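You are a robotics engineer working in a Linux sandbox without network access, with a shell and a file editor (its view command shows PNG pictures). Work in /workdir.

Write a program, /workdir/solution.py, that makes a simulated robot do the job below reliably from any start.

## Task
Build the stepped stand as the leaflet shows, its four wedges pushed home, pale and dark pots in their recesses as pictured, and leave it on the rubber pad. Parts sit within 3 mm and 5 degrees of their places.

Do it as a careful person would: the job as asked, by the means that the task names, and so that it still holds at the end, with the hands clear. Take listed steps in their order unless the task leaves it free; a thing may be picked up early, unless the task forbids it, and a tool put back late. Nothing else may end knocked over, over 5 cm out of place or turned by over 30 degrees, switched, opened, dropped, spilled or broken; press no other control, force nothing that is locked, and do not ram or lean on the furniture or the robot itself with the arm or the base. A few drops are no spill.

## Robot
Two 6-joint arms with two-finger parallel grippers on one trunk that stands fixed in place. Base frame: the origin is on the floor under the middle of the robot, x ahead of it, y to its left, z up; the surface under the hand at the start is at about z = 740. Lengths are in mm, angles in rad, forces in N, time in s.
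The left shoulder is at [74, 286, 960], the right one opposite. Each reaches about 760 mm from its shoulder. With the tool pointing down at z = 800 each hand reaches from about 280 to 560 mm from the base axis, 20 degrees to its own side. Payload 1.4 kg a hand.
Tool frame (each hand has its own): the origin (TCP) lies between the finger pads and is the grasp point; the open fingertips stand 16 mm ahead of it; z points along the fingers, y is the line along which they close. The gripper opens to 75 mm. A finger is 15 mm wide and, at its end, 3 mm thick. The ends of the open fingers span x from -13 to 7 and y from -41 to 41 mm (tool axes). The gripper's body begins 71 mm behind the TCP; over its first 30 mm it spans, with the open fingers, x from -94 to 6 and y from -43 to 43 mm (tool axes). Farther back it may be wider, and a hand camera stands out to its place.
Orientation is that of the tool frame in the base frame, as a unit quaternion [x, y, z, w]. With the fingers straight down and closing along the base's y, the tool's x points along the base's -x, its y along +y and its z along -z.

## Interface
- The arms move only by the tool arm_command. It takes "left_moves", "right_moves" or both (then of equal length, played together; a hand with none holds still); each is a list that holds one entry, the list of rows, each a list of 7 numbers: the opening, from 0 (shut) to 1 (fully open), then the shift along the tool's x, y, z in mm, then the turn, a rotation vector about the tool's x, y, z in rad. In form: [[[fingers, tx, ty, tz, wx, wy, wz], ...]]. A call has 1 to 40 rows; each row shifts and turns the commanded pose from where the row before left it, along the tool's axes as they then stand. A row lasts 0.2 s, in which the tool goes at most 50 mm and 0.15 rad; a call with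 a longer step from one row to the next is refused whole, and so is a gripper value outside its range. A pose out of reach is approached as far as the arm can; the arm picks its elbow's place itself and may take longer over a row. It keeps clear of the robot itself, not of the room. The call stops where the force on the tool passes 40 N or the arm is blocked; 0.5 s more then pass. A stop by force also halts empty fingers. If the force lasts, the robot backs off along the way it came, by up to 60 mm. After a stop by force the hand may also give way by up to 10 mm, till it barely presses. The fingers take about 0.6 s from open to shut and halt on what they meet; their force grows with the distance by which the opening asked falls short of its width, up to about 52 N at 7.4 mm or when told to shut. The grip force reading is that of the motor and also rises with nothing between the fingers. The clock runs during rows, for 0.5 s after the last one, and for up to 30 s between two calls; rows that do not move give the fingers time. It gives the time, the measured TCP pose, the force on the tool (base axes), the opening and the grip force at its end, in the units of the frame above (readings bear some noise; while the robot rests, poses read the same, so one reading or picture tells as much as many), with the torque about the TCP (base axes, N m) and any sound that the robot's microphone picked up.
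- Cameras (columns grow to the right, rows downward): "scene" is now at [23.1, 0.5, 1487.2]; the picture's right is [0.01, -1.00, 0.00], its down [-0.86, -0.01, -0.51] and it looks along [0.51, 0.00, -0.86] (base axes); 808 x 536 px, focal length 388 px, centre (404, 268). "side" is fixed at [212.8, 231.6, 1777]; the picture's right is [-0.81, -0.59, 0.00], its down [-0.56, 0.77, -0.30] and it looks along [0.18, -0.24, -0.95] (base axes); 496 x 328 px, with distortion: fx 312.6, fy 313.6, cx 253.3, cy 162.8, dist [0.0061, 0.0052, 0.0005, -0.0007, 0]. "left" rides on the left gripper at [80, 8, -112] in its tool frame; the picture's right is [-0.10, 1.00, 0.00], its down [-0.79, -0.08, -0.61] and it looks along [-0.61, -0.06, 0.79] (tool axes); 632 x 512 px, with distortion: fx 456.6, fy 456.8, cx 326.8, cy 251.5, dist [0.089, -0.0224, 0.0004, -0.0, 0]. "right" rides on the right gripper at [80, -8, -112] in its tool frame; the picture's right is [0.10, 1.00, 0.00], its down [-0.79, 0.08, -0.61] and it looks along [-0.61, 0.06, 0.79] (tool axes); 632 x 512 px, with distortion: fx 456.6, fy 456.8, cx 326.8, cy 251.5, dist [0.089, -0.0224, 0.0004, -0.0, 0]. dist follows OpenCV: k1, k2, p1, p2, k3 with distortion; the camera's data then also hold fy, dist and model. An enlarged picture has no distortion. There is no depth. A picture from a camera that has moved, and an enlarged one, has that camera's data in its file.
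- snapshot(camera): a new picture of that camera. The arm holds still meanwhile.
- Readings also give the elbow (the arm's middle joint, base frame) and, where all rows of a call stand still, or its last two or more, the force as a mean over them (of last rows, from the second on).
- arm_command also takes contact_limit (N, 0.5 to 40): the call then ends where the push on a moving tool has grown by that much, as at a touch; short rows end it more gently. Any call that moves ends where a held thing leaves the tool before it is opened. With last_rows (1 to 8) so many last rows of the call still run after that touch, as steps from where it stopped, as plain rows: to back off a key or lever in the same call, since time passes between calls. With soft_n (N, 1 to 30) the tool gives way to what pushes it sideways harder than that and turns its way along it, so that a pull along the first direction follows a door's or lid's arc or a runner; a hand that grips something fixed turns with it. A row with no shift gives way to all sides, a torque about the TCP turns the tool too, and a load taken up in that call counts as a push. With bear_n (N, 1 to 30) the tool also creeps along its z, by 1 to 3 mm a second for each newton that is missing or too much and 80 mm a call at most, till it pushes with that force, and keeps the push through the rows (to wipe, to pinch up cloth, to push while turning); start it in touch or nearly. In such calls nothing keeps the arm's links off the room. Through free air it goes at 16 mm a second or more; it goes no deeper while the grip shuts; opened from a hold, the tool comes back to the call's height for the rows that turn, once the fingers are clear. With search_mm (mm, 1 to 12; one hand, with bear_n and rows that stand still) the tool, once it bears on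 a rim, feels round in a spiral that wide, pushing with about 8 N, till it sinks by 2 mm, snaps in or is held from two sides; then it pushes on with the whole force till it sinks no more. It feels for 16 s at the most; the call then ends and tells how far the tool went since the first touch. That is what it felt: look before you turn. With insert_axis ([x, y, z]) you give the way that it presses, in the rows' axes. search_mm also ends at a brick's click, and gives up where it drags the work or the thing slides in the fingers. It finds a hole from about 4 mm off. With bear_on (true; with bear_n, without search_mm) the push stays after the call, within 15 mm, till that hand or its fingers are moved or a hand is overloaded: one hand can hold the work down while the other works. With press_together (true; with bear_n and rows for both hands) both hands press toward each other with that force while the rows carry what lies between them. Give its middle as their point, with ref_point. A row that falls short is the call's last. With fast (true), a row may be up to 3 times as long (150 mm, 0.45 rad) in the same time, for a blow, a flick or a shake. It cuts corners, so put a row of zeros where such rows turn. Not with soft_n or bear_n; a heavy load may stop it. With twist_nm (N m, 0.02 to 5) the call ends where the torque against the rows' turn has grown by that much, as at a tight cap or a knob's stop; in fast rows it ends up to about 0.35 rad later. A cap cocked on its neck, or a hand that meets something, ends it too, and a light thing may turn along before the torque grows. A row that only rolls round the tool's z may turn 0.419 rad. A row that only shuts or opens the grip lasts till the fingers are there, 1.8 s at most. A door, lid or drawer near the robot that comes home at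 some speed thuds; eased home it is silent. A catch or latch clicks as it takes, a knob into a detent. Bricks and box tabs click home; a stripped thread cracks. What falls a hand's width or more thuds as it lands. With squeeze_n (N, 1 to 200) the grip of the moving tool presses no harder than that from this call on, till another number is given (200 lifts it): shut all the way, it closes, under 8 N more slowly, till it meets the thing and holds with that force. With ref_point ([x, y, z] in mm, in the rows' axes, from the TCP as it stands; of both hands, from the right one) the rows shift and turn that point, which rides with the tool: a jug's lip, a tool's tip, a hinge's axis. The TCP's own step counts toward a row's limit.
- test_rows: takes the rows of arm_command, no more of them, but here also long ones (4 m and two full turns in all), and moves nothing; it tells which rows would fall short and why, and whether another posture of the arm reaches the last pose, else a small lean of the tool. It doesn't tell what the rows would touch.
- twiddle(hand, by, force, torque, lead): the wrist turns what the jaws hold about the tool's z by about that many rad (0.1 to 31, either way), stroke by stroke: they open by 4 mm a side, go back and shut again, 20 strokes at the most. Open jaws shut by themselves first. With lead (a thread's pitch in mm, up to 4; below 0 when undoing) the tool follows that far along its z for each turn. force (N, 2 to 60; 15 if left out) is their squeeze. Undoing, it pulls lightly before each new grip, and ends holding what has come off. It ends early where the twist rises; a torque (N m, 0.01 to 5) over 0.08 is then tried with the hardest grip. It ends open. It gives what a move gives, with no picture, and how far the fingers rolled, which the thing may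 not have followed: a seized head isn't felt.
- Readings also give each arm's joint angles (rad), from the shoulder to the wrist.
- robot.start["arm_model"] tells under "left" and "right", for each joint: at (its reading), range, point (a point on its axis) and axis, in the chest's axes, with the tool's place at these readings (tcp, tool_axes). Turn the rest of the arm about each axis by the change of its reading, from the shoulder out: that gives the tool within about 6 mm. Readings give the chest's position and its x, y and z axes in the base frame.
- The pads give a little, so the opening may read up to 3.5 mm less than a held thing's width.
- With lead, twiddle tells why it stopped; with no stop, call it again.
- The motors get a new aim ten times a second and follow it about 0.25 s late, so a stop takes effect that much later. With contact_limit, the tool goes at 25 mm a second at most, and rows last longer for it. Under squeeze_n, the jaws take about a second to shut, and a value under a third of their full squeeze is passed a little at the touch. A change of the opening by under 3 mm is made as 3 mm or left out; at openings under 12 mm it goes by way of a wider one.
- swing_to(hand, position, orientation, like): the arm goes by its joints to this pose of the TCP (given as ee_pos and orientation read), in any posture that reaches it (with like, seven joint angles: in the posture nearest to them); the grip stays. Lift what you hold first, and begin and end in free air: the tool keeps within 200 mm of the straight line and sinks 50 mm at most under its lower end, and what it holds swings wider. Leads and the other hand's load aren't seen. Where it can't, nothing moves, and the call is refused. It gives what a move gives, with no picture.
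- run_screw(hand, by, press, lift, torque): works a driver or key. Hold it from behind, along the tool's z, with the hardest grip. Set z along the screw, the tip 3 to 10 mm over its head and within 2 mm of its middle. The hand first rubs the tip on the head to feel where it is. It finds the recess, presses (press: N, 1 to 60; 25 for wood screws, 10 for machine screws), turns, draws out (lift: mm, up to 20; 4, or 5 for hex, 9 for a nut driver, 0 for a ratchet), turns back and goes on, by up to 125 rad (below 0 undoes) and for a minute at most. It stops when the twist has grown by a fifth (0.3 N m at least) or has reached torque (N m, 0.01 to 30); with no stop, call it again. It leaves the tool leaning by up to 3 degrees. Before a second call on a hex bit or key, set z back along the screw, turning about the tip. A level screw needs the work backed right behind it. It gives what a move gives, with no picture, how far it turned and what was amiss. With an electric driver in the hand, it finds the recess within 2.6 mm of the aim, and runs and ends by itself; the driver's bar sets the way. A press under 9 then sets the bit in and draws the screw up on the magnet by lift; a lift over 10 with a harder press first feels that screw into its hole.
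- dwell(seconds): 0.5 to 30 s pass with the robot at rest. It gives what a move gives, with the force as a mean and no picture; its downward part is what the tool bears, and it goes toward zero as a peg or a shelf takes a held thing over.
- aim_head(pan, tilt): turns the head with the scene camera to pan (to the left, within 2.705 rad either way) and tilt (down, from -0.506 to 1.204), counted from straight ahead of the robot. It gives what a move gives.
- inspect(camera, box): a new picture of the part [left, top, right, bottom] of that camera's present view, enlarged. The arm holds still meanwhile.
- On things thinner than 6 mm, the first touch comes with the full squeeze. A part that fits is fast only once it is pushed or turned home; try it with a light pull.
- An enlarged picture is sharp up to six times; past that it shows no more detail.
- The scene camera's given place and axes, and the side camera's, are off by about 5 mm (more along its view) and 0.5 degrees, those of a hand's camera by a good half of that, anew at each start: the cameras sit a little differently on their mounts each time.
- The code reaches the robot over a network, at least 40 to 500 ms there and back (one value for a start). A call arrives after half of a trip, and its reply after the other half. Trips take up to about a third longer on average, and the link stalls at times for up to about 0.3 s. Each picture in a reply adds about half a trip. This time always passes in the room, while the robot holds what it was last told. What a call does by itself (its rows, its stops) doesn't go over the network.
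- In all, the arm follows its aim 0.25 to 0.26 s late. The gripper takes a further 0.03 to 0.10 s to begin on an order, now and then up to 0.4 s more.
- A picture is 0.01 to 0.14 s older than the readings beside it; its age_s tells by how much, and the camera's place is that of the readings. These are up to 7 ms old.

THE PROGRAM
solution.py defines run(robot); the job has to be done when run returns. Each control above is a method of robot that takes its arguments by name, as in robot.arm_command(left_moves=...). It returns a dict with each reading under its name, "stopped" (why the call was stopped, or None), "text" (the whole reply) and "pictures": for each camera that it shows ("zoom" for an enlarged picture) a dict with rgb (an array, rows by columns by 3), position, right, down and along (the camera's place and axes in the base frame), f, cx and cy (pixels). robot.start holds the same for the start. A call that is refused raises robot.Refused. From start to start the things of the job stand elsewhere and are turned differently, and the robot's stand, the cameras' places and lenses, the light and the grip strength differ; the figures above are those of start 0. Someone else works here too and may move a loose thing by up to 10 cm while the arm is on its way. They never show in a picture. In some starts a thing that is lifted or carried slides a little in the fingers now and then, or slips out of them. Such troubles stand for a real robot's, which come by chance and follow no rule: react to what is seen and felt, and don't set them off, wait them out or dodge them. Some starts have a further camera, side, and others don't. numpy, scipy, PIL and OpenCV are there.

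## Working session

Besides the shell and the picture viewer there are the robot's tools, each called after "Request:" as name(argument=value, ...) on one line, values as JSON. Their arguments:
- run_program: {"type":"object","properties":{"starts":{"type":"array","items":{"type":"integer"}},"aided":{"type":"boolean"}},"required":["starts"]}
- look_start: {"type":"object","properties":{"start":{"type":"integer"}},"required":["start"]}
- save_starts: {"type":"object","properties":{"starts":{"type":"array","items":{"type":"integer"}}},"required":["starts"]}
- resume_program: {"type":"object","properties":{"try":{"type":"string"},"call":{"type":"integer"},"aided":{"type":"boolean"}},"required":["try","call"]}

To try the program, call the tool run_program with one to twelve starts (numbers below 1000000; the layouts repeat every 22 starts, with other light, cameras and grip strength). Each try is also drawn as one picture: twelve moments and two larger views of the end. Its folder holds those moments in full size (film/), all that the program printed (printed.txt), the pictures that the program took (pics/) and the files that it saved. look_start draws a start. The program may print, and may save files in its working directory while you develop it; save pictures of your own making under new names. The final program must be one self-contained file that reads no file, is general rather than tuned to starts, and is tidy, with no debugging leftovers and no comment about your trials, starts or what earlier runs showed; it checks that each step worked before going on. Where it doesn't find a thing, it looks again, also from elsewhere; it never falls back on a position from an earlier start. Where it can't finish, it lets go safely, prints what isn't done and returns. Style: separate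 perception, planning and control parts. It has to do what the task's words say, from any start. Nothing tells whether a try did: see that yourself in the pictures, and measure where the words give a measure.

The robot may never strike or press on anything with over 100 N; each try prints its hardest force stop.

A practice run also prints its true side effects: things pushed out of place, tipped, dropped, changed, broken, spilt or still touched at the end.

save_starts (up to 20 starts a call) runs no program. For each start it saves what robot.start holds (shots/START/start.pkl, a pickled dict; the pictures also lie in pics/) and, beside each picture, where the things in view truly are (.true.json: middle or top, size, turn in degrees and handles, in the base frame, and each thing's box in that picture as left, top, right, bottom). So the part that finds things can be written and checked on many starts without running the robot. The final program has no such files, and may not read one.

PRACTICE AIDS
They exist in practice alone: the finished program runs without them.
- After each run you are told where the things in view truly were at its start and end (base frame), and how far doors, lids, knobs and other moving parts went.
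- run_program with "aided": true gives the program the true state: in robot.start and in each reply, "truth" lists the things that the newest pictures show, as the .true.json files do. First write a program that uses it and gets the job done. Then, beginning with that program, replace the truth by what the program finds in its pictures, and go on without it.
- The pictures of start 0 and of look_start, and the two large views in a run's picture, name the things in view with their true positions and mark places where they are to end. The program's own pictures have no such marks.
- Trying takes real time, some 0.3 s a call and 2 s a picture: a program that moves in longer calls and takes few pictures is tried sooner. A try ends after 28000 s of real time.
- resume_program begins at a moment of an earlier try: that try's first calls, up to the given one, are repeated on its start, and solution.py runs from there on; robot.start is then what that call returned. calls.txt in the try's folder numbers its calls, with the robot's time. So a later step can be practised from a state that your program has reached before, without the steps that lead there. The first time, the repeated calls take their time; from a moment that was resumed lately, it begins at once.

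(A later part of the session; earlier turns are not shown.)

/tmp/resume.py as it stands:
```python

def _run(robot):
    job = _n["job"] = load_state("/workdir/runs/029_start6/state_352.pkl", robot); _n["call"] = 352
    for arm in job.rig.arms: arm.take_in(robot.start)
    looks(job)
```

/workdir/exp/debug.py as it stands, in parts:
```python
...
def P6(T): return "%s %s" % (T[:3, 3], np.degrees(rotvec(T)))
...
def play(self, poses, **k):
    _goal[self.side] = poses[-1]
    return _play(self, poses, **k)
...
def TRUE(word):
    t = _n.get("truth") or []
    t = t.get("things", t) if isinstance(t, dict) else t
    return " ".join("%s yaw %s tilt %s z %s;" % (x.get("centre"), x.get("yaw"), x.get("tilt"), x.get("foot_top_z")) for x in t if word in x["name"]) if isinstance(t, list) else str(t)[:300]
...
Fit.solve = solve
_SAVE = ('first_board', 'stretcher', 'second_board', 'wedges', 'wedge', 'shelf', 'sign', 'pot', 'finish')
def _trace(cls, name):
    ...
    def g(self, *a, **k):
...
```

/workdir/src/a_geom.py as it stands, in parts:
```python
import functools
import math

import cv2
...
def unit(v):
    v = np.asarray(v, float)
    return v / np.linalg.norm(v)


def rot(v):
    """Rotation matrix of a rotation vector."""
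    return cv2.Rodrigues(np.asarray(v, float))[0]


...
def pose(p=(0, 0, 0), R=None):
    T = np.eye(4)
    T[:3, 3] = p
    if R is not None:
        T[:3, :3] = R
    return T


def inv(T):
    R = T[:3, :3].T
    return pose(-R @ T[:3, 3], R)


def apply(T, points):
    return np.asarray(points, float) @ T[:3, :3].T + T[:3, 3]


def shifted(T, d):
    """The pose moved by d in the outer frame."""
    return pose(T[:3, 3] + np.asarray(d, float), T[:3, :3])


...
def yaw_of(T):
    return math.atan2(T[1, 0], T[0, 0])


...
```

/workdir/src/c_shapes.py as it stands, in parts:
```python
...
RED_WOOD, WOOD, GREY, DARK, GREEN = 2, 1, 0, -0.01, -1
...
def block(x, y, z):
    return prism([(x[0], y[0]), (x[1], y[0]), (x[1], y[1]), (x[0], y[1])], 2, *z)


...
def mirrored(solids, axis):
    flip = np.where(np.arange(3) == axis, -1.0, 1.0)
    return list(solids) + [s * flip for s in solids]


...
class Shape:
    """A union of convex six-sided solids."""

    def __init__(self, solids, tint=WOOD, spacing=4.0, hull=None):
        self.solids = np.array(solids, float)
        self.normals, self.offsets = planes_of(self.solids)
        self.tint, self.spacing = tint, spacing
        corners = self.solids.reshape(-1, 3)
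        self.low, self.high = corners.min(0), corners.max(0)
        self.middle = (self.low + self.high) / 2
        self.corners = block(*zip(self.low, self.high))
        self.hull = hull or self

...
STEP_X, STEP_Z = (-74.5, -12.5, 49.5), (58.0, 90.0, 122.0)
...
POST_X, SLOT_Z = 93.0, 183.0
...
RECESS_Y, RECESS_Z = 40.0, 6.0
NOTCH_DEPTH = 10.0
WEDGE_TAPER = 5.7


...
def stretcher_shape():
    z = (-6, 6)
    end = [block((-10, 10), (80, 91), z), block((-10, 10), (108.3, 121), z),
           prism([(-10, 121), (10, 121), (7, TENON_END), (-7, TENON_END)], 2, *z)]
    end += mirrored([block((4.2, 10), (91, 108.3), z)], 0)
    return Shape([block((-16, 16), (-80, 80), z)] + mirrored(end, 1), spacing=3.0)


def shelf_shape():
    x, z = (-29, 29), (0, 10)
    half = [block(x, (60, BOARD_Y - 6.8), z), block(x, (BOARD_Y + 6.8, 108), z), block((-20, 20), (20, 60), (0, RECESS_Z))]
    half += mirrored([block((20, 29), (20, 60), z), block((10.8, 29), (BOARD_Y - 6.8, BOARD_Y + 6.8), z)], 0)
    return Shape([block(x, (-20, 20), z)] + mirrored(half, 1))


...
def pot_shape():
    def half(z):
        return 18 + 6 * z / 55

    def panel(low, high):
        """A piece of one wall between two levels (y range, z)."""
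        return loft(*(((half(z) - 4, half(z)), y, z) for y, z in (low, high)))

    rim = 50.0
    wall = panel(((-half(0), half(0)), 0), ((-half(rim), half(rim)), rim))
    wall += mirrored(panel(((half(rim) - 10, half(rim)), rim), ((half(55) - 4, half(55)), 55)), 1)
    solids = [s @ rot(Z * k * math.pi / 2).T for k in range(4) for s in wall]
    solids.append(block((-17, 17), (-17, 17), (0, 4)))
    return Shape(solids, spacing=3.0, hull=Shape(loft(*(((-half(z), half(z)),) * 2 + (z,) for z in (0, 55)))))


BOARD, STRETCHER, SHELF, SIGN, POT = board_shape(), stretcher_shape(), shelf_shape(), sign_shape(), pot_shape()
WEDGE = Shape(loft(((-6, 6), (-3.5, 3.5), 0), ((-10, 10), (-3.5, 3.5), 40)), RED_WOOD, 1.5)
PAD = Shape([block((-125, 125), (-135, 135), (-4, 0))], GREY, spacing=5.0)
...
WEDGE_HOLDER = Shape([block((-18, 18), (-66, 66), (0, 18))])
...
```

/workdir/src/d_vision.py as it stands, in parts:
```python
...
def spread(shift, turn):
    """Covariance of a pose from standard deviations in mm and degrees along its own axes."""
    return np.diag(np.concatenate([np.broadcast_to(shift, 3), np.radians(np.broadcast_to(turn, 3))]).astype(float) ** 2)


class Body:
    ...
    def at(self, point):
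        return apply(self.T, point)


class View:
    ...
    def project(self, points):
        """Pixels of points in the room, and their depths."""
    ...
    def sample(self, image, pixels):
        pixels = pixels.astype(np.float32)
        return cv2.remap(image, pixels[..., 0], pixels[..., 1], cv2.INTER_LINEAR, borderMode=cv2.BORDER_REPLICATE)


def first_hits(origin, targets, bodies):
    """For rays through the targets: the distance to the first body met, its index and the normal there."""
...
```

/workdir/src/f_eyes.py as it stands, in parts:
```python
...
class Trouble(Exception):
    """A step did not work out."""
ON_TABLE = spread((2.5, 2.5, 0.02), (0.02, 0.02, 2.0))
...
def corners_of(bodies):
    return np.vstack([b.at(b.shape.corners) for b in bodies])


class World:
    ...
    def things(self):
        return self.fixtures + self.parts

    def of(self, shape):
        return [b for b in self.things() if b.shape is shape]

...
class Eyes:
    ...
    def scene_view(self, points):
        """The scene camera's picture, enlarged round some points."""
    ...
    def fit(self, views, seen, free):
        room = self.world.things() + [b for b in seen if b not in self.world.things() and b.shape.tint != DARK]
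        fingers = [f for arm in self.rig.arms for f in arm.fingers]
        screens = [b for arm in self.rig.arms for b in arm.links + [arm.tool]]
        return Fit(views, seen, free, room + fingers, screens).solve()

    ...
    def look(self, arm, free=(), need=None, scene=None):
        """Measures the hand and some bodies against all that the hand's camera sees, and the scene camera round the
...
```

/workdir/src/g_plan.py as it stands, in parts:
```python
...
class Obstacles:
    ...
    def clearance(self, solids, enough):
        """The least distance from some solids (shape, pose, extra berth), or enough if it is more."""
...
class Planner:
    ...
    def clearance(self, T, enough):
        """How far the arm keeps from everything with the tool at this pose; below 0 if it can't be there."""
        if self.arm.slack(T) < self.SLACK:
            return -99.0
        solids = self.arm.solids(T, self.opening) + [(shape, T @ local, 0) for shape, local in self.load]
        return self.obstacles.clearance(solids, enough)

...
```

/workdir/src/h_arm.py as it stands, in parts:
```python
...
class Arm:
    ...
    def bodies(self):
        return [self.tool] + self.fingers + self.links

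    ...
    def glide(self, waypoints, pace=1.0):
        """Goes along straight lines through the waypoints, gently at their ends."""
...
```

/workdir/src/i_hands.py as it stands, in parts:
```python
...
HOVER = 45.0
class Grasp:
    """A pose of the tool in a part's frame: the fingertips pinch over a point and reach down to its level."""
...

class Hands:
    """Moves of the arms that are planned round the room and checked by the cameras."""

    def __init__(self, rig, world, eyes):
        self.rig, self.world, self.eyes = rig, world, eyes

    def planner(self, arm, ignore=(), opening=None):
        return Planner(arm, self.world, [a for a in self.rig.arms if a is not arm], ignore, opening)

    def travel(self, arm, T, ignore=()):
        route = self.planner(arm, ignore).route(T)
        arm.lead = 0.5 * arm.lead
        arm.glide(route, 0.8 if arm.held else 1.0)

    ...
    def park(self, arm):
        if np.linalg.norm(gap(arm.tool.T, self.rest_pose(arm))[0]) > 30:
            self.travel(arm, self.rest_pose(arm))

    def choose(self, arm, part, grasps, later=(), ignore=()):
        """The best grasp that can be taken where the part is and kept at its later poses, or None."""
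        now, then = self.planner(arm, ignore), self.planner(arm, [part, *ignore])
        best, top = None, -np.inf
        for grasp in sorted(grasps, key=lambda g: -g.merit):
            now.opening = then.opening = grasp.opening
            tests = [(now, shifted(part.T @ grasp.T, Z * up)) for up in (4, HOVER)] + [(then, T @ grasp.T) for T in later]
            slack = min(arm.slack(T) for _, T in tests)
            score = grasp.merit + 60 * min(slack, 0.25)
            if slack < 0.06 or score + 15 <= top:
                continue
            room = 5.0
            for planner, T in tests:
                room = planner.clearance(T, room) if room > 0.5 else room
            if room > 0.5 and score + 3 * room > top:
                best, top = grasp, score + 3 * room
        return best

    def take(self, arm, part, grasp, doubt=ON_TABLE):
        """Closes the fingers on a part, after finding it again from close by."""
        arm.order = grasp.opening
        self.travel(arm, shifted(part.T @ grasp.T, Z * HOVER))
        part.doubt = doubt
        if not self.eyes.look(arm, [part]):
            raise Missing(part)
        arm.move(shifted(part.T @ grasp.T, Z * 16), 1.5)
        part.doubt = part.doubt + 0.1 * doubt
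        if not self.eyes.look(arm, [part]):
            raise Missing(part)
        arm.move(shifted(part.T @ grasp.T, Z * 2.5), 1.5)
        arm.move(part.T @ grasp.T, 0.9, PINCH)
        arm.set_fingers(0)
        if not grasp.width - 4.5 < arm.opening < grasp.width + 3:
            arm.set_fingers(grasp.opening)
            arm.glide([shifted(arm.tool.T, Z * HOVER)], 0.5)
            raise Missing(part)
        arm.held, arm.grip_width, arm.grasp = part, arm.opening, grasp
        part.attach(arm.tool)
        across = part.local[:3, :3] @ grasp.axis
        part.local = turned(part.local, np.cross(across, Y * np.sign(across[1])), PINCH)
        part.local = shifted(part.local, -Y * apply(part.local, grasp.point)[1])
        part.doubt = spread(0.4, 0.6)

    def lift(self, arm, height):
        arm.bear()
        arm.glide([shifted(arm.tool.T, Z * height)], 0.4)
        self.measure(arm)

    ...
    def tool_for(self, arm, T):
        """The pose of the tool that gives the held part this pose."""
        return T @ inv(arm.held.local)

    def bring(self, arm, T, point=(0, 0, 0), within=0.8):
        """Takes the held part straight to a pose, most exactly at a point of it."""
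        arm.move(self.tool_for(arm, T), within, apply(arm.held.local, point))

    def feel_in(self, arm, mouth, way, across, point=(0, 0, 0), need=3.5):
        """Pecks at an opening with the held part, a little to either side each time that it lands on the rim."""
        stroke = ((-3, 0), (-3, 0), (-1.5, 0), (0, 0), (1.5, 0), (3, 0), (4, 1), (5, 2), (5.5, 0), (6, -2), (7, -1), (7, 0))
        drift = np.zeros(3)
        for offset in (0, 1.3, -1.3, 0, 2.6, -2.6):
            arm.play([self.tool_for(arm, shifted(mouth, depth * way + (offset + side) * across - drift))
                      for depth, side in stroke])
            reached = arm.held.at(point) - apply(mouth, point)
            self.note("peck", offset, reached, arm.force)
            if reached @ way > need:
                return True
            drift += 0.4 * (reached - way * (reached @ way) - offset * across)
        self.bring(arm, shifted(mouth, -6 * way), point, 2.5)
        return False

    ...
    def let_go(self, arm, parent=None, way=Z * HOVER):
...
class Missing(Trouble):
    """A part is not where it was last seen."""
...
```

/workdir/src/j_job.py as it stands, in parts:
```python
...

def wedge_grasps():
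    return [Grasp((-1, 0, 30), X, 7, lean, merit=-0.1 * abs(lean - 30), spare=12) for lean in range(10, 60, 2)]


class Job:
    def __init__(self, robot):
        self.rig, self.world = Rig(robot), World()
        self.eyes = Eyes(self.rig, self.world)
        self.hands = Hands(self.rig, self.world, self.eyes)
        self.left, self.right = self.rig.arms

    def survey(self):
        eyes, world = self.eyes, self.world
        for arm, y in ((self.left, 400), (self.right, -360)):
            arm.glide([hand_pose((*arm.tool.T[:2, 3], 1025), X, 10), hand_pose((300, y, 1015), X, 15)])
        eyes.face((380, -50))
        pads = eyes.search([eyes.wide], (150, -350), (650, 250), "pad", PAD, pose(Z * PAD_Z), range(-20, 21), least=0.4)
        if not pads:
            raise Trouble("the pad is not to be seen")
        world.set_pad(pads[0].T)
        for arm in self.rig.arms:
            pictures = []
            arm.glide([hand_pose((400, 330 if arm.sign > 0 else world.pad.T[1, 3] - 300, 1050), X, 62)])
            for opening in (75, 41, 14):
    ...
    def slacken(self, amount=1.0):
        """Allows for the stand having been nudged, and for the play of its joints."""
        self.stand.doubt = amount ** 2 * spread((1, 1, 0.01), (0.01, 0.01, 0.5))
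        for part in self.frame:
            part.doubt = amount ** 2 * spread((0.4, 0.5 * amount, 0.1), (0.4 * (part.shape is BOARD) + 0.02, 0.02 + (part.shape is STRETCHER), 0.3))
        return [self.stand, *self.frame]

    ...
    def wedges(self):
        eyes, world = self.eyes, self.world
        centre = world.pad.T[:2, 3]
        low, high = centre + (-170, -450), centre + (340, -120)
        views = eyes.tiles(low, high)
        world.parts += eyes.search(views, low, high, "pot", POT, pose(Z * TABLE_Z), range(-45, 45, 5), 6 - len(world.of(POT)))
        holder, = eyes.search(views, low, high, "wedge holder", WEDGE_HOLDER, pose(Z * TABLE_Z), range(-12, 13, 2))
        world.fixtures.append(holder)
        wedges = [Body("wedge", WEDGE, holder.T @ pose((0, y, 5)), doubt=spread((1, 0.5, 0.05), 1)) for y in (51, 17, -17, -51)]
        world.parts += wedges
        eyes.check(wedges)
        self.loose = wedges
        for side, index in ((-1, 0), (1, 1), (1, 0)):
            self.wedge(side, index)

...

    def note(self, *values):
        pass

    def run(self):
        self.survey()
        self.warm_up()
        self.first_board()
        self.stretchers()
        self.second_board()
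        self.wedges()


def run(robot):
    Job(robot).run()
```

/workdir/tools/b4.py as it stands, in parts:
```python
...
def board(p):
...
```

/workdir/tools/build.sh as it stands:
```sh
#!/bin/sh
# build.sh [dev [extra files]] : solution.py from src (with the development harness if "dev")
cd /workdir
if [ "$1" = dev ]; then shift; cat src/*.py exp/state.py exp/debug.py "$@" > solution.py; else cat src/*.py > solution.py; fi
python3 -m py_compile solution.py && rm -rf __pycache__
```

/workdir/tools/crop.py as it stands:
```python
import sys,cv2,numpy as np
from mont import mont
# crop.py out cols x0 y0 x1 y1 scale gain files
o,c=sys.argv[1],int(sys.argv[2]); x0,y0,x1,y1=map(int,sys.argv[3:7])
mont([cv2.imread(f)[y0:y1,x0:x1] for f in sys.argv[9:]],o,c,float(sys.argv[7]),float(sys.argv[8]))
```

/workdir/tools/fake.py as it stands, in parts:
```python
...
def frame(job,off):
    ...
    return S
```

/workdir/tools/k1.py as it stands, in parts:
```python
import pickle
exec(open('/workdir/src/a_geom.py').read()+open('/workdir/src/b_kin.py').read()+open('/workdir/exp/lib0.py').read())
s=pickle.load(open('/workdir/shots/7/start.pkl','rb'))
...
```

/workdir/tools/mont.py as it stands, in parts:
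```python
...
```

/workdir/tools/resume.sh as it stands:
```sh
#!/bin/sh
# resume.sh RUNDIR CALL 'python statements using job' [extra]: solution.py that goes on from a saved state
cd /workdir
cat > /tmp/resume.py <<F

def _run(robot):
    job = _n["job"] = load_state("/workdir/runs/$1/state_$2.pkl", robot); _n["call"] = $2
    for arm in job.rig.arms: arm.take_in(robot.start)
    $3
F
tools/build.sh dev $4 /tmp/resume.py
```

View /tmp/m.png

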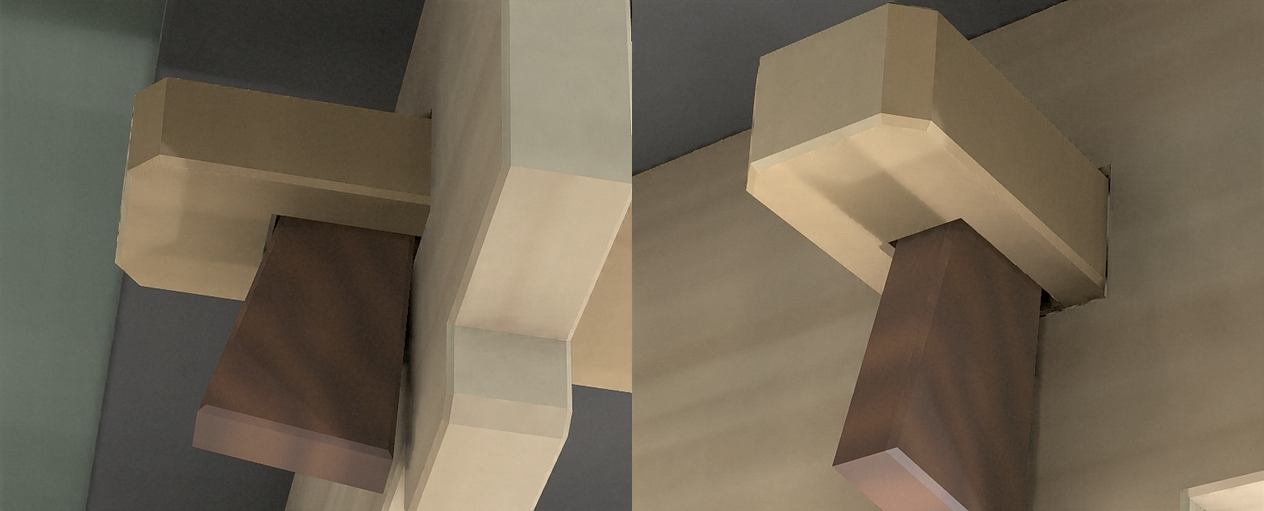

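```bash
cd /workdir && python3 - <<'E'
import re
s=open('src/c_shapes.py').read()
s=s.replace('''    def __init__(self, solids, tint=WOOD, spacing=4.0, hull=None):
        self.solids = np.array(solids, float)''','''    def __init__(self, solids, tint=WOOD, spacing=4.0, hull=None, folds=1):
        self.solids = np.array(solids, float)
        self.symmetries = [pose(R=rot(Z * 2 * math.pi * k / folds)) for k in range(folds)]''')
s=s.replace("return Shape([block((-16, 16), (-80, 80), z)] + mirrored(end, 1), spacing=3.0)","return Shape([block((-16, 16), (-80, 80), z)] + mirrored(end, 1), spacing=3.0, folds=2)")
s=s.replace("return Shape([block(x, (-20, 20), z)] + mirrored(half, 1))","return Shape([block(x, (-20, 20), z)] + mirrored(half, 1), folds=2)")
s=s.replace("for z in (0, 55)))))","for z in (0, 55)))), folds=4)")
s=s.replace("RED_WOOD, 1.5)","RED_WOOD, 1.5, folds=2)")
s=s.replace("WEDGE_TAPER = 5.7","WEDGE_TAPER, WEDGE_HOME, SLOT_END = 5.7, 20.0, 108.3")
open('src/c_shapes.py','w').write(s)

s=open('src/i_hands.py').read()
a=s.index('    def choose('); b=s.index('    def take(')
s=s[:a]+'''    def choose(self, arm, part, grasps, later=(), ignore=()):
        """The best grasp that can be taken where the part is and kept at its later poses, or None. A part that looks
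        the same from several sides is renamed to suit."""
        now, then = self.planner(arm, ignore), self.planner(arm, [part, *ignore])
        best, top, start = None, -np.inf, part.T
        for grasp, symmetry in itertools.product(sorted(grasps, key=lambda g: -g.merit), part.shape.symmetries):
            now.opening = then.opening = grasp.opening
            tests = [(then, T @ grasp.T) for T in later]
            tests += [(now, shifted(start @ symmetry @ grasp.T, Z * up)) for up in (3, HOVER)]
            slack = min(arm.slack(T) for _, T in tests)
            score = grasp.merit + 60 * min(slack, 0.25)
            if slack < 0.06 or score + 15 <= top:
                continue
            room = 5.0
            for planner, T in tests:
                room = planner.clearance(T, room) if room > 0.5 else room
            if room > 0.5 and score + 3 * room > top:
                best, top, part.T = grasp, score + 3 * room, start @ symmetry
        return best

'''+s[b:]
a=s.index('    def note(')
s=s[:a]+'''    def drive(self, arm, fit, most):
        """Slides the held part into its fit, pressing the harder the less it advances."""
        force, point = 0.0, apply(arm.held.local, fit.point)
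        for _ in range(24):
            before = fit.depth(arm.held)
            arm.effort = force * fit.way + fit.aside, point
            arm.play([self.tool_for(arm, fit.path(min(before + step, fit.home + 1))) for step in (1.5, 3, 4.5, 6, 6, 6)])
            self.note("drive", force, fit.depth(arm.held), arm.held.at(fit.point) - apply(fit.path(fit.depth(arm.held)), fit.point), arm.force)
            if fit.depth(arm.held) < before + 2:
                if force >= (most if before > 0.7 * fit.home else min(most, 8)):
                    break
                force = min(most, force + max(3, force / 2))
        arm.effort = None
        arm.play([self.tool_for(arm, fit.path(fit.depth(arm.held) - 0.2 * force))] * 4)

    def insert(self, arm, fit, measure, most, short=2.5):
        """Lines the held part up with its fit by sight, feels it in and pushes it home."""
        for _ in range(4):
            for depth, amount in ((-4.5, 1.0), (-3, 0.2)):
                measure(amount)
                self.bring(arm, fit.path(depth), fit.point, 1.2)
            if self.feel_in(arm, fit.path(0), fit.way, fit.across, fit.point):
                self.drive(arm, fit, most)
                measure(0.7)
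                self.note("driven", fit.depth(arm.held))
                if fit.depth(arm.held) > fit.home - short:
                    return
                self.bring(arm, fit.path(-6), fit.point, 2.5)
        raise Trouble("the %s does not go into its place" % arm.held.name)

    def set_down(self, arm, T):
        """Stands the held part on a level surface."""
        part = arm.held
        self.travel(arm, self.tool_for(arm, shifted(T, Z * 14)))
        self.measure(arm)
        self.bring(arm, shifted(T, Z * 2))
        arm.effort = None
        arm.glide([self.tool_for(arm, shifted(T, -Z * 2))], 0.1)
        self.let_go(arm)
        part.T = pose((*part.T[:2, 3], T[2, 3]), rot(Z * yaw_of(part.T)))
        part.doubt = ON_TABLE
        if not self.eyes.look(arm, [part]):
            raise Missing(part)

'''+s[a:]
s=s.replace('''class Hands:''','''class Joint:
    """How a part goes into its place: its pose at each depth, the depth at which it is home, the point of it that
    enters first, the way it goes, the direction in which the opening is tight, and a force that keeps it on course."""

    def __init__(self, path, home, across, point=(0, 0, 0), way=-Z, aside=0.0):
        self.path, self.home, self.across, self.point, self.way, self.aside = path, home, across, point, way, aside

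    def depth(self, part):
        return (part.at(self.point) - apply(self.path(0), self.point)) @ self.way


class Hands:''')
s=s.replace("def drive(self, arm, fit, most)","def drive(self, arm, joint, most)").replace("def insert(self, arm, fit, measure","def insert(self, arm, joint, measure")
s=re.sub(r"\bfit\.(point|depth|way|aside|path|home|across)",r"joint.\1",s).replace("self.drive(arm, fit,","self.drive(arm, joint,").replace("into its fit,","into its joint,").replace("with its fit by","with its joint by")
open('src/i_hands.py','w').write(s)

s=open('src/a_geom.py').read()
s=s.replace("import functools\n","import functools\nimport itertools\n")
open('src/a_geom.py','w').write(s)

s=open('src/j_job.py').read()
a=s.index('def wedge_grasps'); b=s.index('class Job')
s=s[:a]+'''def wedge_grasps():
    """The hand leans to the wedge's -x side, with its camera on that side or on the other."""
    return [Grasp((0, 0, 30), X, 7, lean, merit=-0.1 * abs(lean - 30), spare=12) for lean in range(8, 58, 2)] \\
        + [Grasp((0, 0, 30), -X, 7, lean, merit=-8 - 0.3 * abs(lean + 12), spare=12) for lean in range(-24, -2, 4)]


def shelf_grasps():
    return [Grasp((0, y, 1.5), -Y, 58, lean, tip, merit=-0.15 * abs(lean - 25) - 0.1 * abs(y - 35) - 1.5 * abs(tip))
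            for y in (10, 35) for lean in range(15, 50, 5) for tip in (0, 3, 6)]


def sign_grasps(side):
    return [Grasp((0, side * y, 27), -side * Y, 6, lean, side * tip, spare=16,
                  merit=-0.15 * abs(lean - 30) - 0.05 * abs(y - 20) - 1.5 * abs(tip))
            for y in (0, 20, 40, 60) for lean in range(15, 65, 5) for tip in (0, 3, 6, 9)]


def pot_grasps():
    return [Grasp((0, 0, 34), X, 46, lean, merit=-0.15 * abs(lean - 25) - 0.4 * (18 - spare), spare=spare)
            for lean in range(5, 55, 5) for spare in (18, 12)]


'''+s[b:]
a=s.index('        self.loose = wedges'); b=s.index('    def note(')
s=s[:a]+'''        for part, (side, index) in zip(wedges, ((-1, 0), (1, 0), (-1, 1), (1, 1))):
            self.wedge(part, side, index)

    def wedge_joint(self, side, index):
        """A wedge goes in a little upright and along the slot's outer end, so that its tip passes the mortise's floor."""
        stretcher = self.frame[2 + index]

        def path(depth):
            tilt = np.interp(depth, (10, 16), (4, WEDGE_TAPER))
            out = SLOT_END - 6 - max(depth, 0) * math.tan(math.radians(tilt + WEDGE_TAPER)) - np.interp(depth, (2, 8), (1.5, 0))
            R = rot(X * -side * math.radians(tilt)) @ np.array([-side * Y, side * X, Z]).T
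            return stretcher.T @ pose((0, side * out, 6 - depth), R)

        return Joint(path, WEDGE_HOME, stretcher.T[:3, 0], aside=1.0 * side * stretcher.T[:3, 1])

    def wedge(self, part, side, index):
        hands, joint = self.hands, self.wedge_joint(side, index)
        arm = self.left if side > 0 else self.right
        later, ignore = [joint.path(-10), joint.path(WEDGE_HOME)], self.world.of(WEDGE_HOLDER) + [self.frame[2 + index]]
        grasp = hands.choose(arm, part, wedge_grasps(), later, ignore)
        if grasp is None:
            self.pass_on(part, arm, later, ignore)
            grasp = hands.choose(arm, part, wedge_grasps(), later, ignore)
        hands.take(arm, part, grasp, spread((1, 1, 0.1), 1.5))
        hands.lift(arm, 25)
        hands.travel(arm, hands.tool_for(arm, joint.path(-14)))
        hands.insert(arm, joint, lambda amount: hands.measure(arm, self.slacken(amount)[:1], amount=amount), 20)
        self.note("seated", P6(inv(self.frame[2 + index].T) @ part.T), TRUE("wedge"))
        hands.let_go(arm, self.stand, Z * 25 + Y * side * 10)
        if arm is self.left:
            hands.park(arm)

    def pass_on(self, part, taker, later, ignore):
        """Stands a wedge on a stretcher, where a hand can take it the way its slot needs."""
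        hands, giver, start = self.hands, self.right, part.T
        spots = [self.frame[2 + index].T @ pose((0, y, 6), rot(Z * math.radians(turn)))
                 for index, y, turn in ((1, 0, 0), (0, 0, 90), (0, 40, -30), (0, 0, 0))]
        hands.park(giver)
        for spot in spots:
            part.T = spot
            second = hands.choose(taker, part, wedge_grasps(), later, ignore)
            part.T = start
            first = second and hands.choose(giver, part, wedge_grasps(), [shifted(spot, 2 * Z)], ignore)
            if first:
                break
        else:
            raise Trouble("a wedge can't be brought to its slot")
        hands.take(giver, part, first, spread((1, 1, 0.1), 1.5))
        hands.lift(giver, 25)
        hands.set_down(giver, spot)
        if taker is not giver:
            hands.park(giver)

    def shelves(self):
        for level, part in enumerate(sorted(self.world.of(SHELF), key=lambda b: b.T[0, 3])):
            self.shelf(part, level)

    def shelf(self, part, level):
        hands, arm = self.hands, self.left

        def path(depth):
            ends = [board.at((STEP_X[level], 0, STEP_Z[level] + 10 - depth)) for board in self.boards]
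            across = unit(ends[1] - ends[0])
            ahead = unit(np.cross(across, Z))
            return pose(np.mean(ends, 0), np.array([ahead, across, np.cross(ahead, across)]).T)

        def measure(amount):
            hands.measure(arm, self.slacken(amount)[:3], corners_of([part]), amount)

        joint = Joint(path, 10, self.stand.T[:3, 1])
        hover = path(-10) @ pose(-6 * X)
        hands.take(arm, part, hands.choose(arm, part, shelf_grasps(), [hover, path(10)]))
        hands.lift(arm, 25)
        hands.travel(arm, hands.tool_for(arm, hover))
        hands.insert(arm, joint, measure, 4)
        hands.let_go(arm, self.stand)
        part.T = path(10)
        part.doubt = spread(1, 0.7)
        self.note("shelf", self.eyes.look(arm, [part], scene=corners_of([part])), P6(inv(path(10)) @ part.T), TRUE("shelf"))

    def sign(self):
        hands, part = self.hands, self.world.of(SIGN)[0]

        def path(depth):
            ends = [board.at((POST_X, 0, SLOT_Z - depth)) for board in self.boards]
            across = unit(ends[1] - ends[0])
            ahead = unit(np.cross(across, Z))
            return pose(np.mean(ends, 0), np.array([ahead, across, np.cross(ahead, across)]).T)

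        def measure(amount):
            hands.measure(arm, self.slacken(amount)[:3], corners_of([part]), amount)

        for arm in self.rig.arms:
            hands.park(arm)
        for arm in self.rig.arms:
            grasp = hands.choose(arm, part, sign_grasps(arm.sign), [path(-34), path(NOTCH_DEPTH)])
            if grasp:
                break
        hands.take(arm, part, grasp, spread((1, 3, 0.1), (0.1, 2, 0.5)))
        hands.lift(arm, 25)
        hands.travel(arm, hands.tool_for(arm, path(-34)))
        for depth, amount in ((-27, 1.0), (-25, 0.2)):
            measure(amount)
            hands.bring(arm, path(depth), within=1.0)
        self.note("slots", hands.feel_in(arm, path(-20), -Z, self.stand.T[:3, 0]))
        arm.glide([hands.tool_for(arm, path(-6))], 0.15)
        hands.insert(arm, Joint(path, NOTCH_DEPTH, self.stand.T[:3, 1]), measure, 4)
        hands.let_go(arm, self.stand)
        part.T = path(10)
        part.doubt = spread(1, 0.7)
        self.note("sign", self.eyes.look(arm, [part], scene=corners_of([part])), P6(inv(path(10)) @ part.T), TRUE("sign"))
        hands.park(arm)

    def pots(self):
        pots = self.world.of(POT)
        for part in pots:
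            part.doubt = ON_TABLE
        view = self.eyes.scene_view(corners_of(pots))
        pots.sort(key=lambda part: self.eyes.shade(view, part))
        self.note("shades", *[self.eyes.shade(view, part) for part in pots])
        dark, pale = pots[:3], pots[3:]
        shelves = sorted(self.world.of(SHELF), key=lambda b: b.T[2, 3])
        for level, side in itertools.product(range(3), (1, -1)):
            self.pot((pale if PALE_SIDE[level] == side else dark).pop(), shelves[level], side)

    def pot(self, part, shelf, side):
        hands, arm = self.hands, self.right

        def path(depth):
            return shelf.T @ pose((0, side * RECESS_Y, 10 - depth))

        hands.take(arm, part, hands.choose(arm, part, pot_grasps(), [path(-10), path(4)]))
        hands.lift(arm, 25)
        hands.travel(arm, hands.tool_for(arm, path(-12) @ pose(-4 * X)))
        for depth, amount in ((-4, 1.0), (-2.5, 0.2)):
            hands.measure(arm, self.slacken(amount)[:1], amount=amount)
            hands.bring(arm, path(depth), within=1.0)
        arm.glide([hands.tool_for(arm, path(7))], 0.1)
        self.note("lowered", P6(inv(path(4)) @ part.T), arm.force)
        hands.let_go(arm, self.stand)
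        part.T = path(4)
        part.doubt = spread(1.5, 2)
        self.note("pot", self.eyes.look(arm, [part]), P6(inv(path(4)) @ part.T))

'''+s[b:]
s=s.replace("        self.wedges()\n","        self.wedges()\n        self.shelves()\n        self.sign()\n        self.pots()\n        self.hands.park(self.right)\n")
open('src/j_job.py','w').write(s)

s=open('src/c_shapes.py').read()
s=s.replace("NOTCH_DEPTH = 10.0\n","NOTCH_DEPTH = 10.0\nPALE_SIDE = (1, -1, 1)\n")
open('src/c_shapes.py','w').write(s)

s=open('src/f_eyes.py').read()
s+='''
    def shade(self, view, body):
        """How light a body looks in a view."""
        inside = np.random.default_rng(0).uniform(0.8 * body.shape.low, 0.8 * body.shape.high, (300, 3))
        points, room = body.at(inside), self.world.things() + [b for arm in self.rig.arms for b in arm.bodies()]
        points = points[first_hits(view.camera.T[:3, 3], points, room)[1] == room.index(body)]
        return float(np.median(view.sample(view.tones, view.project(points)[0][None]).mean(-1)))
'''
open('src/f_eyes.py','w').write(s)
s=open('exp/debug.py').read()
s=s.replace("'shelf', 'sign', 'pot', 'finish')","'shelves', 'shelf', 'sign', 'pots', 'pot', 'finish')")
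open('exp/debug.py','w').write(s)
E
sed -i 's/grep -E "NOTE"//' /dev/null; cat > tools/notes.sh <<'E'
#!/bin/sh
# notes.sh RUN [pattern] [width]: the notes of a run's log
for d in /workdir/runs/$1*; do echo "== $(basename $d)"; grep -E "${2:-NOTE|STATE|chose|Error|Trouble|Missing|Slipped|File}" $d/log.txt | sed 's/\[[0-9.]*, -[234][0-9.]*, 765.0\] yaw [^;]*;//g; s/NOTE //; s/  */ /g; s/\[ /[/g' | cut -c1-${3:-150}; done
E
chmod +x tools/notes.sh; tools/resume.sh 022_start6 196 'job.wedges(); job.shelves(); job.sign(); job.pots(); job.hands.park(job.right)'
```

```text
sed: couldn't edit /dev/null: not a regular file
```

Request:
resume_program(try="022_start6", call=196, aided=true)

```text
start 6: the program ran to its end; ended at 429 s after 66 calls; force stops 0; side effects: stand wedge is still touched; picture: runs/031_start6/film.png
truly, at the start (base frame, mm): rubber pad top [365.0, 0.0, 744.0], turned -90.0 degrees; stepped side board middle [349.0, -179.0, 847.0], turned 0.0 degrees; stepped side board middle [349.0, -231.0, 847.0], turned 0.0 degrees; tenoned stretcher middle [522.0, 248.0, 746.0], turned -87.0 degrees; tenoned stretcher middle [577.0, 299.0, 746.0], turned -91.0 degrees; wedge middle [520.0, -259.0, 765.0], turned 0.0 degrees; wedge middle [520.0, -293.0, 765.0], turned 0.0 degrees; wedge middle [520.0, -327.0, 765.0], turned 0.0 degrees; wedge middle [520.0, -361.0, 765.0], turned 0.0 degrees; step shelf middle [246.0, 261.0, 745.0], turned -91.0 degrees; pale little pot middle [549.0, -188.0, 768.0], turned -72.0 degrees; dark little pot middle [262.0, -300.0, 768.0], turned 67.0 degrees; step shelf middle [353.0, 260.0, 745.0], turned -91.0 degrees; dark little pot middle [613.0, -289.0, 768.0], turned 17.0 degrees; pale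 little pot middle [358.0, -325.0, 768.0], turned -67.0 degrees; step shelf middle [442.0, 291.0, 745.0], turned -96.0 degrees
truly, at the end (base frame, mm): rubber pad top [365.0, 0.0, 744.0], turned -90.0 degrees; stepped side board middle [353.0, -101.0, 851.0], turned 0.0 degrees; stepped side board middle [356.0, 72.0, 846.0], turned 0.0 degrees; tenoned stretcher middle [412.0, -15.0, 773.0], turned -92.0 degrees; tenoned stretcher middle [288.0, -16.0, 776.0], turned -92.0 degrees; wedge middle [285.0, -117.0, 805.0], turned 89.0 degrees; wedge middle [520.0, -293.0, 765.0], turned 0.0 degrees; wedge middle [520.0, -327.0, 765.0], turned 0.0 degrees; wedge middle [520.0, -361.0, 765.0], turned 0.0 degrees; step shelf middle [246.0, 261.0, 745.0], turned -91.0 degrees; pale little pot middle [549.0, -188.0, 768.0], turned -72.0 degrees; dark little pot middle [262.0, -300.0, 768.0], turned 67.0 degrees; step shelf middle [353.0, 260.0, 745.0], turned -91.0 degrees; dark little pot middle [613.0, -289.0, 768.0], turned 17.0 degrees; pale little pot middle [358.0, -325.0, 768.0], turned -67.0 degrees; step shelf middle [442.0, 291.0, 745.0], turned -96.0 degrees
<run_path>.Trouble: the wedge does not go into its place
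```

```bash
cd /workdir && tools/notes.sh 031 "NOTE|chose" 130 | head -70
```

```text
== 031_start6
[199 0s] chose (array([0., 0., 30.]), 'lean 38', 'merit -0.8') 0.1s
[215 333s] peck 0 [-0.2 2.6 -1.9] [-1.4 -1.9 3.1]
[216 336s] peck 1.30 [0.2 -1.9 -2.3] [-1.7 -1.5 5.3]
[217 339s] peck -1.30 [-0. -1.1 -2.2] [-1.1 -2.5 5.3]
[218 342s] peck 0 [-0.3 -0.1 -2. ] [-2.7 -2.6 5.7]
[219 345s] peck 2.60 [-0.8 0.1 -2.7] [-2.4 -1.6 5.9]
[220 348s] peck -2.60 [-0.3 -0.5 -2.6] [-1.8 -2.6 4.4]
[230 360s] peck 0 [-0.3 1.7 -1.8] [-1.7 -1.8 5.3]
[231 364s] peck 1.30 [-0.1 -0.4 -2.2] [-2. -1.5 5. ]
[232 367s] peck -1.30 [-0.6 -0.1 -1.8] [-1.8 -1.3 5.1]
[233 370s] peck 0 [-0.3 0.4 -2.4] [-1.9 -1.5 5.9]
[234 373s] peck 2.60 [-0.9 0.8 -2.5] [-3.1 -2.1 5.4]
[235 376s] peck -2.60 [-1.5 -0.1 -2.7] [-1.2 -1.7 2.8]
[243 386s] peck 0 [-0.8 1.6 -2.2] [-2.1 -2.9 4.7]
[244 389s] peck 1.30 [-0.5 -0.8 -2.4] [-2.3 -2.7 7.1]
[245 392s] peck -1.30 [-0.6 -0.8 -2.4] [-1.6 -1.5 6. ]
[246 396s] peck 0 [-0.8 1. -2.5] [-2.1 -1.1 4.5]
[247 399s] peck 2.60 [-1.1 -0.2 -2.5] [-1.7 -1.2 4.4]
[248 402s] peck -2.60 [-1.4 -0.9 -2.9] [-2. -1.3 5. ]
[256 412s] peck 0 [-0.6 1.5 -3. ] [-1.8 -1.5 4.7]
[257 415s] peck 1.30 [-1.1 1.6 -3.3] [-1.6 -1.1 3.9]
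[258 418s] peck -1.30 [-1.8 0.5 -2.8] [-2.1 -0.7 3. ]
[259 422s] peck 0 [-1.6 0.7 -3.1] [-2. -2.4 5.2]
[260 424s] peck 2.60 [-1.1 0.4 -3.2] [-1. -1. 2.9]
[261 428s] peck -2.60 [-1.6 -0.3 -3.1] [-2. -1.2 1.6]
```

```bash
cd /workdir/runs/031_start6 && grep -E "^\[(21[0-6]|22[0-9]|26[0-9]) " log.txt | sed 's/  */ /g' | cut -c1-210; python3 ../../tools/crop.py /tmp/m.png 4 230 60 410 260 1.8 1.3 f006_0.jpg f007_0.jpg f008_0.jpg f013_0.jpg
```

```text
[210 326s] r 30 at [ 295.2 -119. 836.6] miss [-1.4 0.8 -2. ] F [ 0.3 0.1 -0.2] o 5.50
[210 326s] > slacken 
[211 326s] fit 6 0.2s 408/0.82 | hand 47/0.87 d[-0.2 -0.3 -0.5] [-0. 0. 0.1]; wedge 47/0.87 d[ 1.4 0.3 -0.7] [ 0.1 -0.1 0.6]; stand 354/0.80 d[-0.7 0.1 -0. ] [ 0. -0. 0.1]
[212 328s] r 4 at [ 293.8 -119.7 826.5] miss [-0.4 0.1 -0.8] F [-0.1 -0.8 0.7] o 5.50
[212 328s] > slacken 
[213 328s] fit 7 0.2s 359/0.78 | hand 39/0.85 d[ 0.2 -0.1 -0.1] [ 0. 0. -0.]; wedge 39/0.85 d[-0.2 -0.2 -0. ] [-0.3 0.2 -0.1]; stand 310/0.75 d[-0.1 0. 0. ] [-0. 0. -0.]
[214 330s] r 3 at [ 292.7 -120. 824.3] miss [ 0.7 0.5 -0.1] F [-0.6 1. 0.5] o 5.50
[215 333s] r 12 at [ 293.1 -117.5 819.1] miss [ 0.3 -2. -4.9] F [-1.4 -1.9 3.1] o 5.50
[215 333s] NOTE peck 0 [-0.2 2.6 -1.9] [-1.4 -1.9 3.1]
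[216 336s] r 12 at [ 293.7 -121.6 818.8] miss [ 1.1 1. -4.6] F [-1.7 -1.5 5.3] o 5.50
[216 336s] NOTE peck 1.30 [ 0.2 -1.9 -2.3] [-1.7 -1.5 5.3]
[220 348s] r 12 at [ 292.9 -120.2 818.6] miss [-0.7 0.8 -4.4] F [-1.8 -2.6 4.4] o 5.50
[220 348s] NOTE peck -2.60 [-0.3 -0.5 -2.6] [-1.8 -2.6 4.4]
[221 350s] r 4 at [ 292.7 -121.6 825.5] miss [0.6 2.1 1.7] F [-0.2 -0.3 -1.2] o 5.50
[222 351s] r 3 at [ 292.9 -120.9 826.6] miss [0.5 1.3 0.6] F [ 0.3 0.9 -2. ] o 5.50
[222 351s] > slacken 
[223 351s] fit 8 0.2s 353/0.52 | hand 42/0.77 d[-0.7 -0.8 0.1] [-0.2 -0.2 0.1]; wedge 42/0.77 d[ 3.8 0.7 -0.6] [ 0.9 -1.7 -0.1]; stand 302/0.41 d[-0. -0.8 -0. ] [-0. -0. -0.1]
[224 351s] fit 9 0.2s 383/0.61 | hand 57/0.80 d[ 1.2 0.4 -0.2] [ 0.1 -0.2 -0. ]; wedge 57/0.80 d[ 4.3 0.1 -0.8] [-0.3 -1.4 -1.2]; stand 316/0.52 d[-1.1 1.3 0. ] [-0. 0. -0.8]
[225 353s] r 4 at [ 291.9 -121.8 825.9] miss [-0.6 1.2 0.7] F [ 0.6 -0.4 -1.6] o 5.50
[226 354s] r 3 at [ 291.9 -121.4 826.6] miss [-0.7 0.9 0. ] F [ 0. -0.1 -1.7] o 5.50
[227 356s] r 3 at [ 291.4 -120.9 826.4] miss [-0.2 0.3 0.2] F [ 0. 0.6 -1.2] o 5.50
[227 356s] > slacken 
[228 356s] fit 10 0.2s 388/0.61 | hand 56/0.80 d[-0.8 -0.7 0.2] [-0.2 -0.1 -0. ]; wedge 56/0.80 d[-0.8 -0.1 0.2] [-0.1 0.2 0.1]; stand 323/0.53 d[ 0.1 -0.1 -0. ] [ 0. -0. -0.]
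[229 357s] r 3 at [ 291.7 -120.2 825.3] miss [-0.4 0.2 -0.4] F [ 1.3 -1.1 -1.7] o 5.50
[260 424s] r 12 at [ 286.4 -119. 819.3] miss [ 5. -1.8 -3.7] F [-1. -1. 2.9] o 5.50
[260 424s] NOTE peck 2.60 [-1.1 0.4 -3.2] [-1. -1. 2.9]
[261 428s] r 12 at [ 285.7 -119.6 819.4] miss [ 2. -1.4 -3.8] F [-2. -1.2 1.6] o 5.50
[261 428s] NOTE peck -2.60 [-1.6 -0.3 -3.1] [-2. -1.2 1.6]
[262 429s] r 4 at [ 286.6 -118.5 828.9] miss [ 0.2 -0.6 -0.3] F [ 0.5 -0.7 -2.3] o 5.50
[262 429s] Traceback (most recent call last):
[262 429s] END pad [366.5 8.1 744. ] [0. 0. 0.2]
[262 429s] END table [366.5 8.1 744. ] [0. 0. 0.2]
[262 429s] END leaflet [630.5 -12.7 740. ] [ 0. 0. -1.5]
[262 429s] END rack [ 352.3 -196.8 740. ] [-0. 0. 0.2]
[262 429s] END sign holder [542. 8.8 740. ] [-0. -0. 0.1]
[262 429s] END wedge holder [ 523.2 -301.7 740. ] [-0. -0. 0.1]
[262 429s] END board [356.2 82.5 744. ] [-0.2 -0. -1.8]
[262 429s] END board [351.9 -90. 744. ] [-0. -0. -1.9]
[262 429s] END shelf [442. 300.1 740. ] [ 0. -0. -6.1]
[262 429s] END shelf [246.7 268.7 740. ] [ 0. -0. -0.6]
[262 429s] END shelf [353. 268.5 740. ] [ 0. -0. -0.9]
[262 429s] END stretcher [289.9 -1.9 771.1] [-0. -0.6 -1.6]
[262 429s] END stretcher [414.3 -5.6 771.1] [-0. -1.2 -1.4]
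[262 429s] END sign [542. 8.7 745. ] [-0. -0. 0.2]
[262 429s] END pot [ 446.1 -294.1 740. ] [ 0. -0. 9.2]
[262 429s] END pot [ 264.1 -291.7 740. ] [ 0. -0. -22.4]
[262 429s] END pot [ 615.5 -280.2 740. ] [ 0. -0. 18.3]
[262 429s] END pot [ 360.4 -317. 740. ] [-0. 0. 22.8]
[262 429s] END pot [ 429.4 -392.3 740. ] [-0. 0. 1.7]
[262 429s] END pot [ 550.9 -179.2 740. ] [ 0. -0. 18.8]
[262 429s] END wedge [ 286.6 -102.1 783.4] [ 2.7 -3.3 88.1]
[262 429s] END wedge [ 522.9 -284.5 745. ] [-0.3 -0.2 -1.3]
[262 429s] END wedge [ 522.8 -318.8 745. ] [-0.8 0.1 -1.3]
[262 429s] END wedge [ 522.9 -352.7 745. ] [-0.6 0.1 -1.6]
[262 429s] cpu 5
```

View /tmp/m.png

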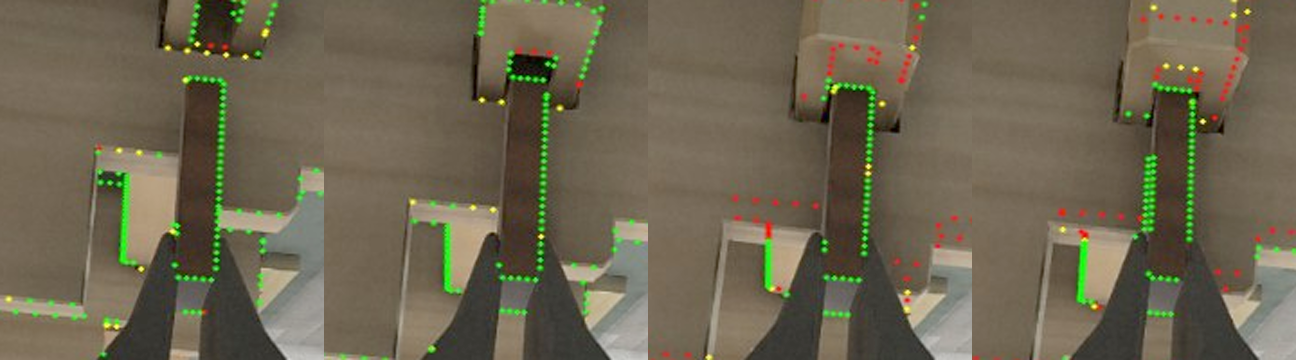

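```bash
cd /workdir && python3 - <<'E'
s=open('src/i_hands.py').read()
a=s.index('    def feel_in('); b=s.index('    def drive(')
s=s[:a]+'''    def feel_in(self, arm, mouth, way, across, point=(0, 0, 0), need=3.5, drag=0.0):
        """Pecks at an opening with the held part, a little to either side each time that it lands on the rim."""
        stroke = ((-3, 0), (-3, 0), (-1.5, 0), (0, 0), (1.5, 0), (3, 0), (4, 1), (5, 2), (5.5, 0), (6, -2), (7, -1), (7, 0))
        drift, load = np.zeros(3), arm.effort
        for offset in (0, 1.3, -1.3, 0, 2.6, -2.6):
            poses = [self.tool_for(arm, shifted(mouth, depth * way + (offset + side) * across - drift)) for depth, side in stroke]
            arm.play(poses)
            reached = arm.held.at(point) - apply(mouth, point)
            drift += 0.4 * (reached - way * (reached @ way) - offset * across)
            self.note("peck", offset, reached, arm.force)
            if drag:
                for share in (0.5, 1.0):
                    arm.effort = share * drag * way, apply(arm.held.local, point)
                    arm.play(poses[-1:] * 4)
                    reached = arm.held.at(point) - apply(mouth, point)
                    self.note("drag", share, reached, arm.force)
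                    if reached @ way > need:
                        break
                arm.effort = load
            if reached @ way > need:
                return True
        self.bring(arm, shifted(mouth, -6 * way), point, 2.5)
        return False

'''+s[b:]
s=s.replace("joint.way, joint.across, joint.point):","joint.way, joint.across, joint.point, 3.5 + 0.3 * joint.drag, joint.drag):")
s=s.replace("way=-Z, aside=0.0):","way=-Z, aside=0.0, drag=0.0):").replace("self.way, self.aside = path, home, across, point, way, aside","self.way, self.aside = path, home, across, point, way, aside\n        self.drag = drag")
s=s.replace("force, point = 0.0, apply(arm.held.local, joint.point)","force, point = 0.4 * joint.drag, apply(arm.held.local, joint.point)")
s=s.replace("if force >= (most if before > 0.7 * joint.home else min(most, 8)):","if force >= most:")
s=s.replace('''self.note("driven", joint.depth(arm.held))''','''self.note("driven", joint.depth(arm.held), TRUE(arm.held.name))''')
s=s.replace('''                self.bring(arm, joint.path(-6), joint.point, 2.5)
        raise''','''                if joint.drag:
                    return
                self.bring(arm, joint.path(-6), joint.point, 2.5)
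        raise''')
open('src/i_hands.py','w').write(s)
s=open('src/j_job.py').read()
s=s.replace("aside=1.0 * side * stretcher.T[:3, 1])","aside=1.0 * side * stretcher.T[:3, 1], drag=8.0)")
open('src/j_job.py','w').write(s)
E
tools/resume.sh 022_start6 196 'job.wedges(); job.shelves(); job.sign(); job.pots(); job.hands.park(job.right)'
```

```text
(no output)
```

Request:
resume_program(try="022_start6", call=196, aided=true)

```text
start 6: the program ran to its end; ended at 503 s after 115 calls; force stops 0; side effects: stand wedge is still touched; picture: runs/032_start6/film.png
truly, at the start (base frame, mm): rubber pad top [365.0, 0.0, 744.0], turned -90.0 degrees; stepped side board middle [349.0, -179.0, 847.0], turned 0.0 degrees; stepped side board middle [349.0, -231.0, 847.0], turned 0.0 degrees; tenoned stretcher middle [522.0, 248.0, 746.0], turned -87.0 degrees; tenoned stretcher middle [577.0, 299.0, 746.0], turned -91.0 degrees; wedge middle [520.0, -259.0, 765.0], turned 0.0 degrees; wedge middle [520.0, -293.0, 765.0], turned 0.0 degrees; wedge middle [520.0, -327.0, 765.0], turned 0.0 degrees; wedge middle [520.0, -361.0, 765.0], turned 0.0 degrees; step shelf middle [246.0, 261.0, 745.0], turned -91.0 degrees; pale little pot middle [549.0, -188.0, 768.0], turned -72.0 degrees; dark little pot middle [262.0, -300.0, 768.0], turned 67.0 degrees; step shelf middle [353.0, 260.0, 745.0], turned -91.0 degrees; dark little pot middle [613.0, -289.0, 768.0], turned 17.0 degrees; pale little pot middle [358.0, -325.0, 768.0], turned -67.0 degrees; step shelf middle [442.0, 291.0, 745.0], turned -96.0 degrees
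truly, at the end (base frame, mm): rubber pad top [365.0, 0.0, 744.0], turned -90.0 degrees; stepped side board middle [358.0, -100.0, 846.0], turned -1.0 degrees; stepped side board middle [356.0, 80.0, 847.0], turned -5.0 degrees; tenoned stretcher middle [416.0, -14.0, 772.0], turned -89.0 degrees; tenoned stretcher middle [293.0, -2.0, 773.0], turned -89.0 degrees; wedge middle [293.0, -118.0, 804.0], turned 91.0 degrees; wedge middle [520.0, -293.0, 765.0], turned 0.0 degrees; wedge middle [520.0, -327.0, 765.0], turned 0.0 degrees; wedge middle [520.0, -361.0, 765.0], turned 0.0 degrees; step shelf middle [246.0, 261.0, 745.0], turned -91.0 degrees; pale little pot middle [549.0, -188.0, 768.0], turned -72.0 degrees; dark little pot middle [262.0, -300.0, 768.0], turned 67.0 degrees; step shelf middle [353.0, 260.0, 745.0], turned -91.0 degrees; dark little pot middle [613.0, -289.0, 768.0], turned 17.0 degrees; pale little pot middle [358.0, -325.0, 768.0], turned -67.0 degrees; step shelf middle [442.0, 291.0, 745.0], turned -96.0 degrees
<run_path>.Trouble: the wedge does not go into its place
```

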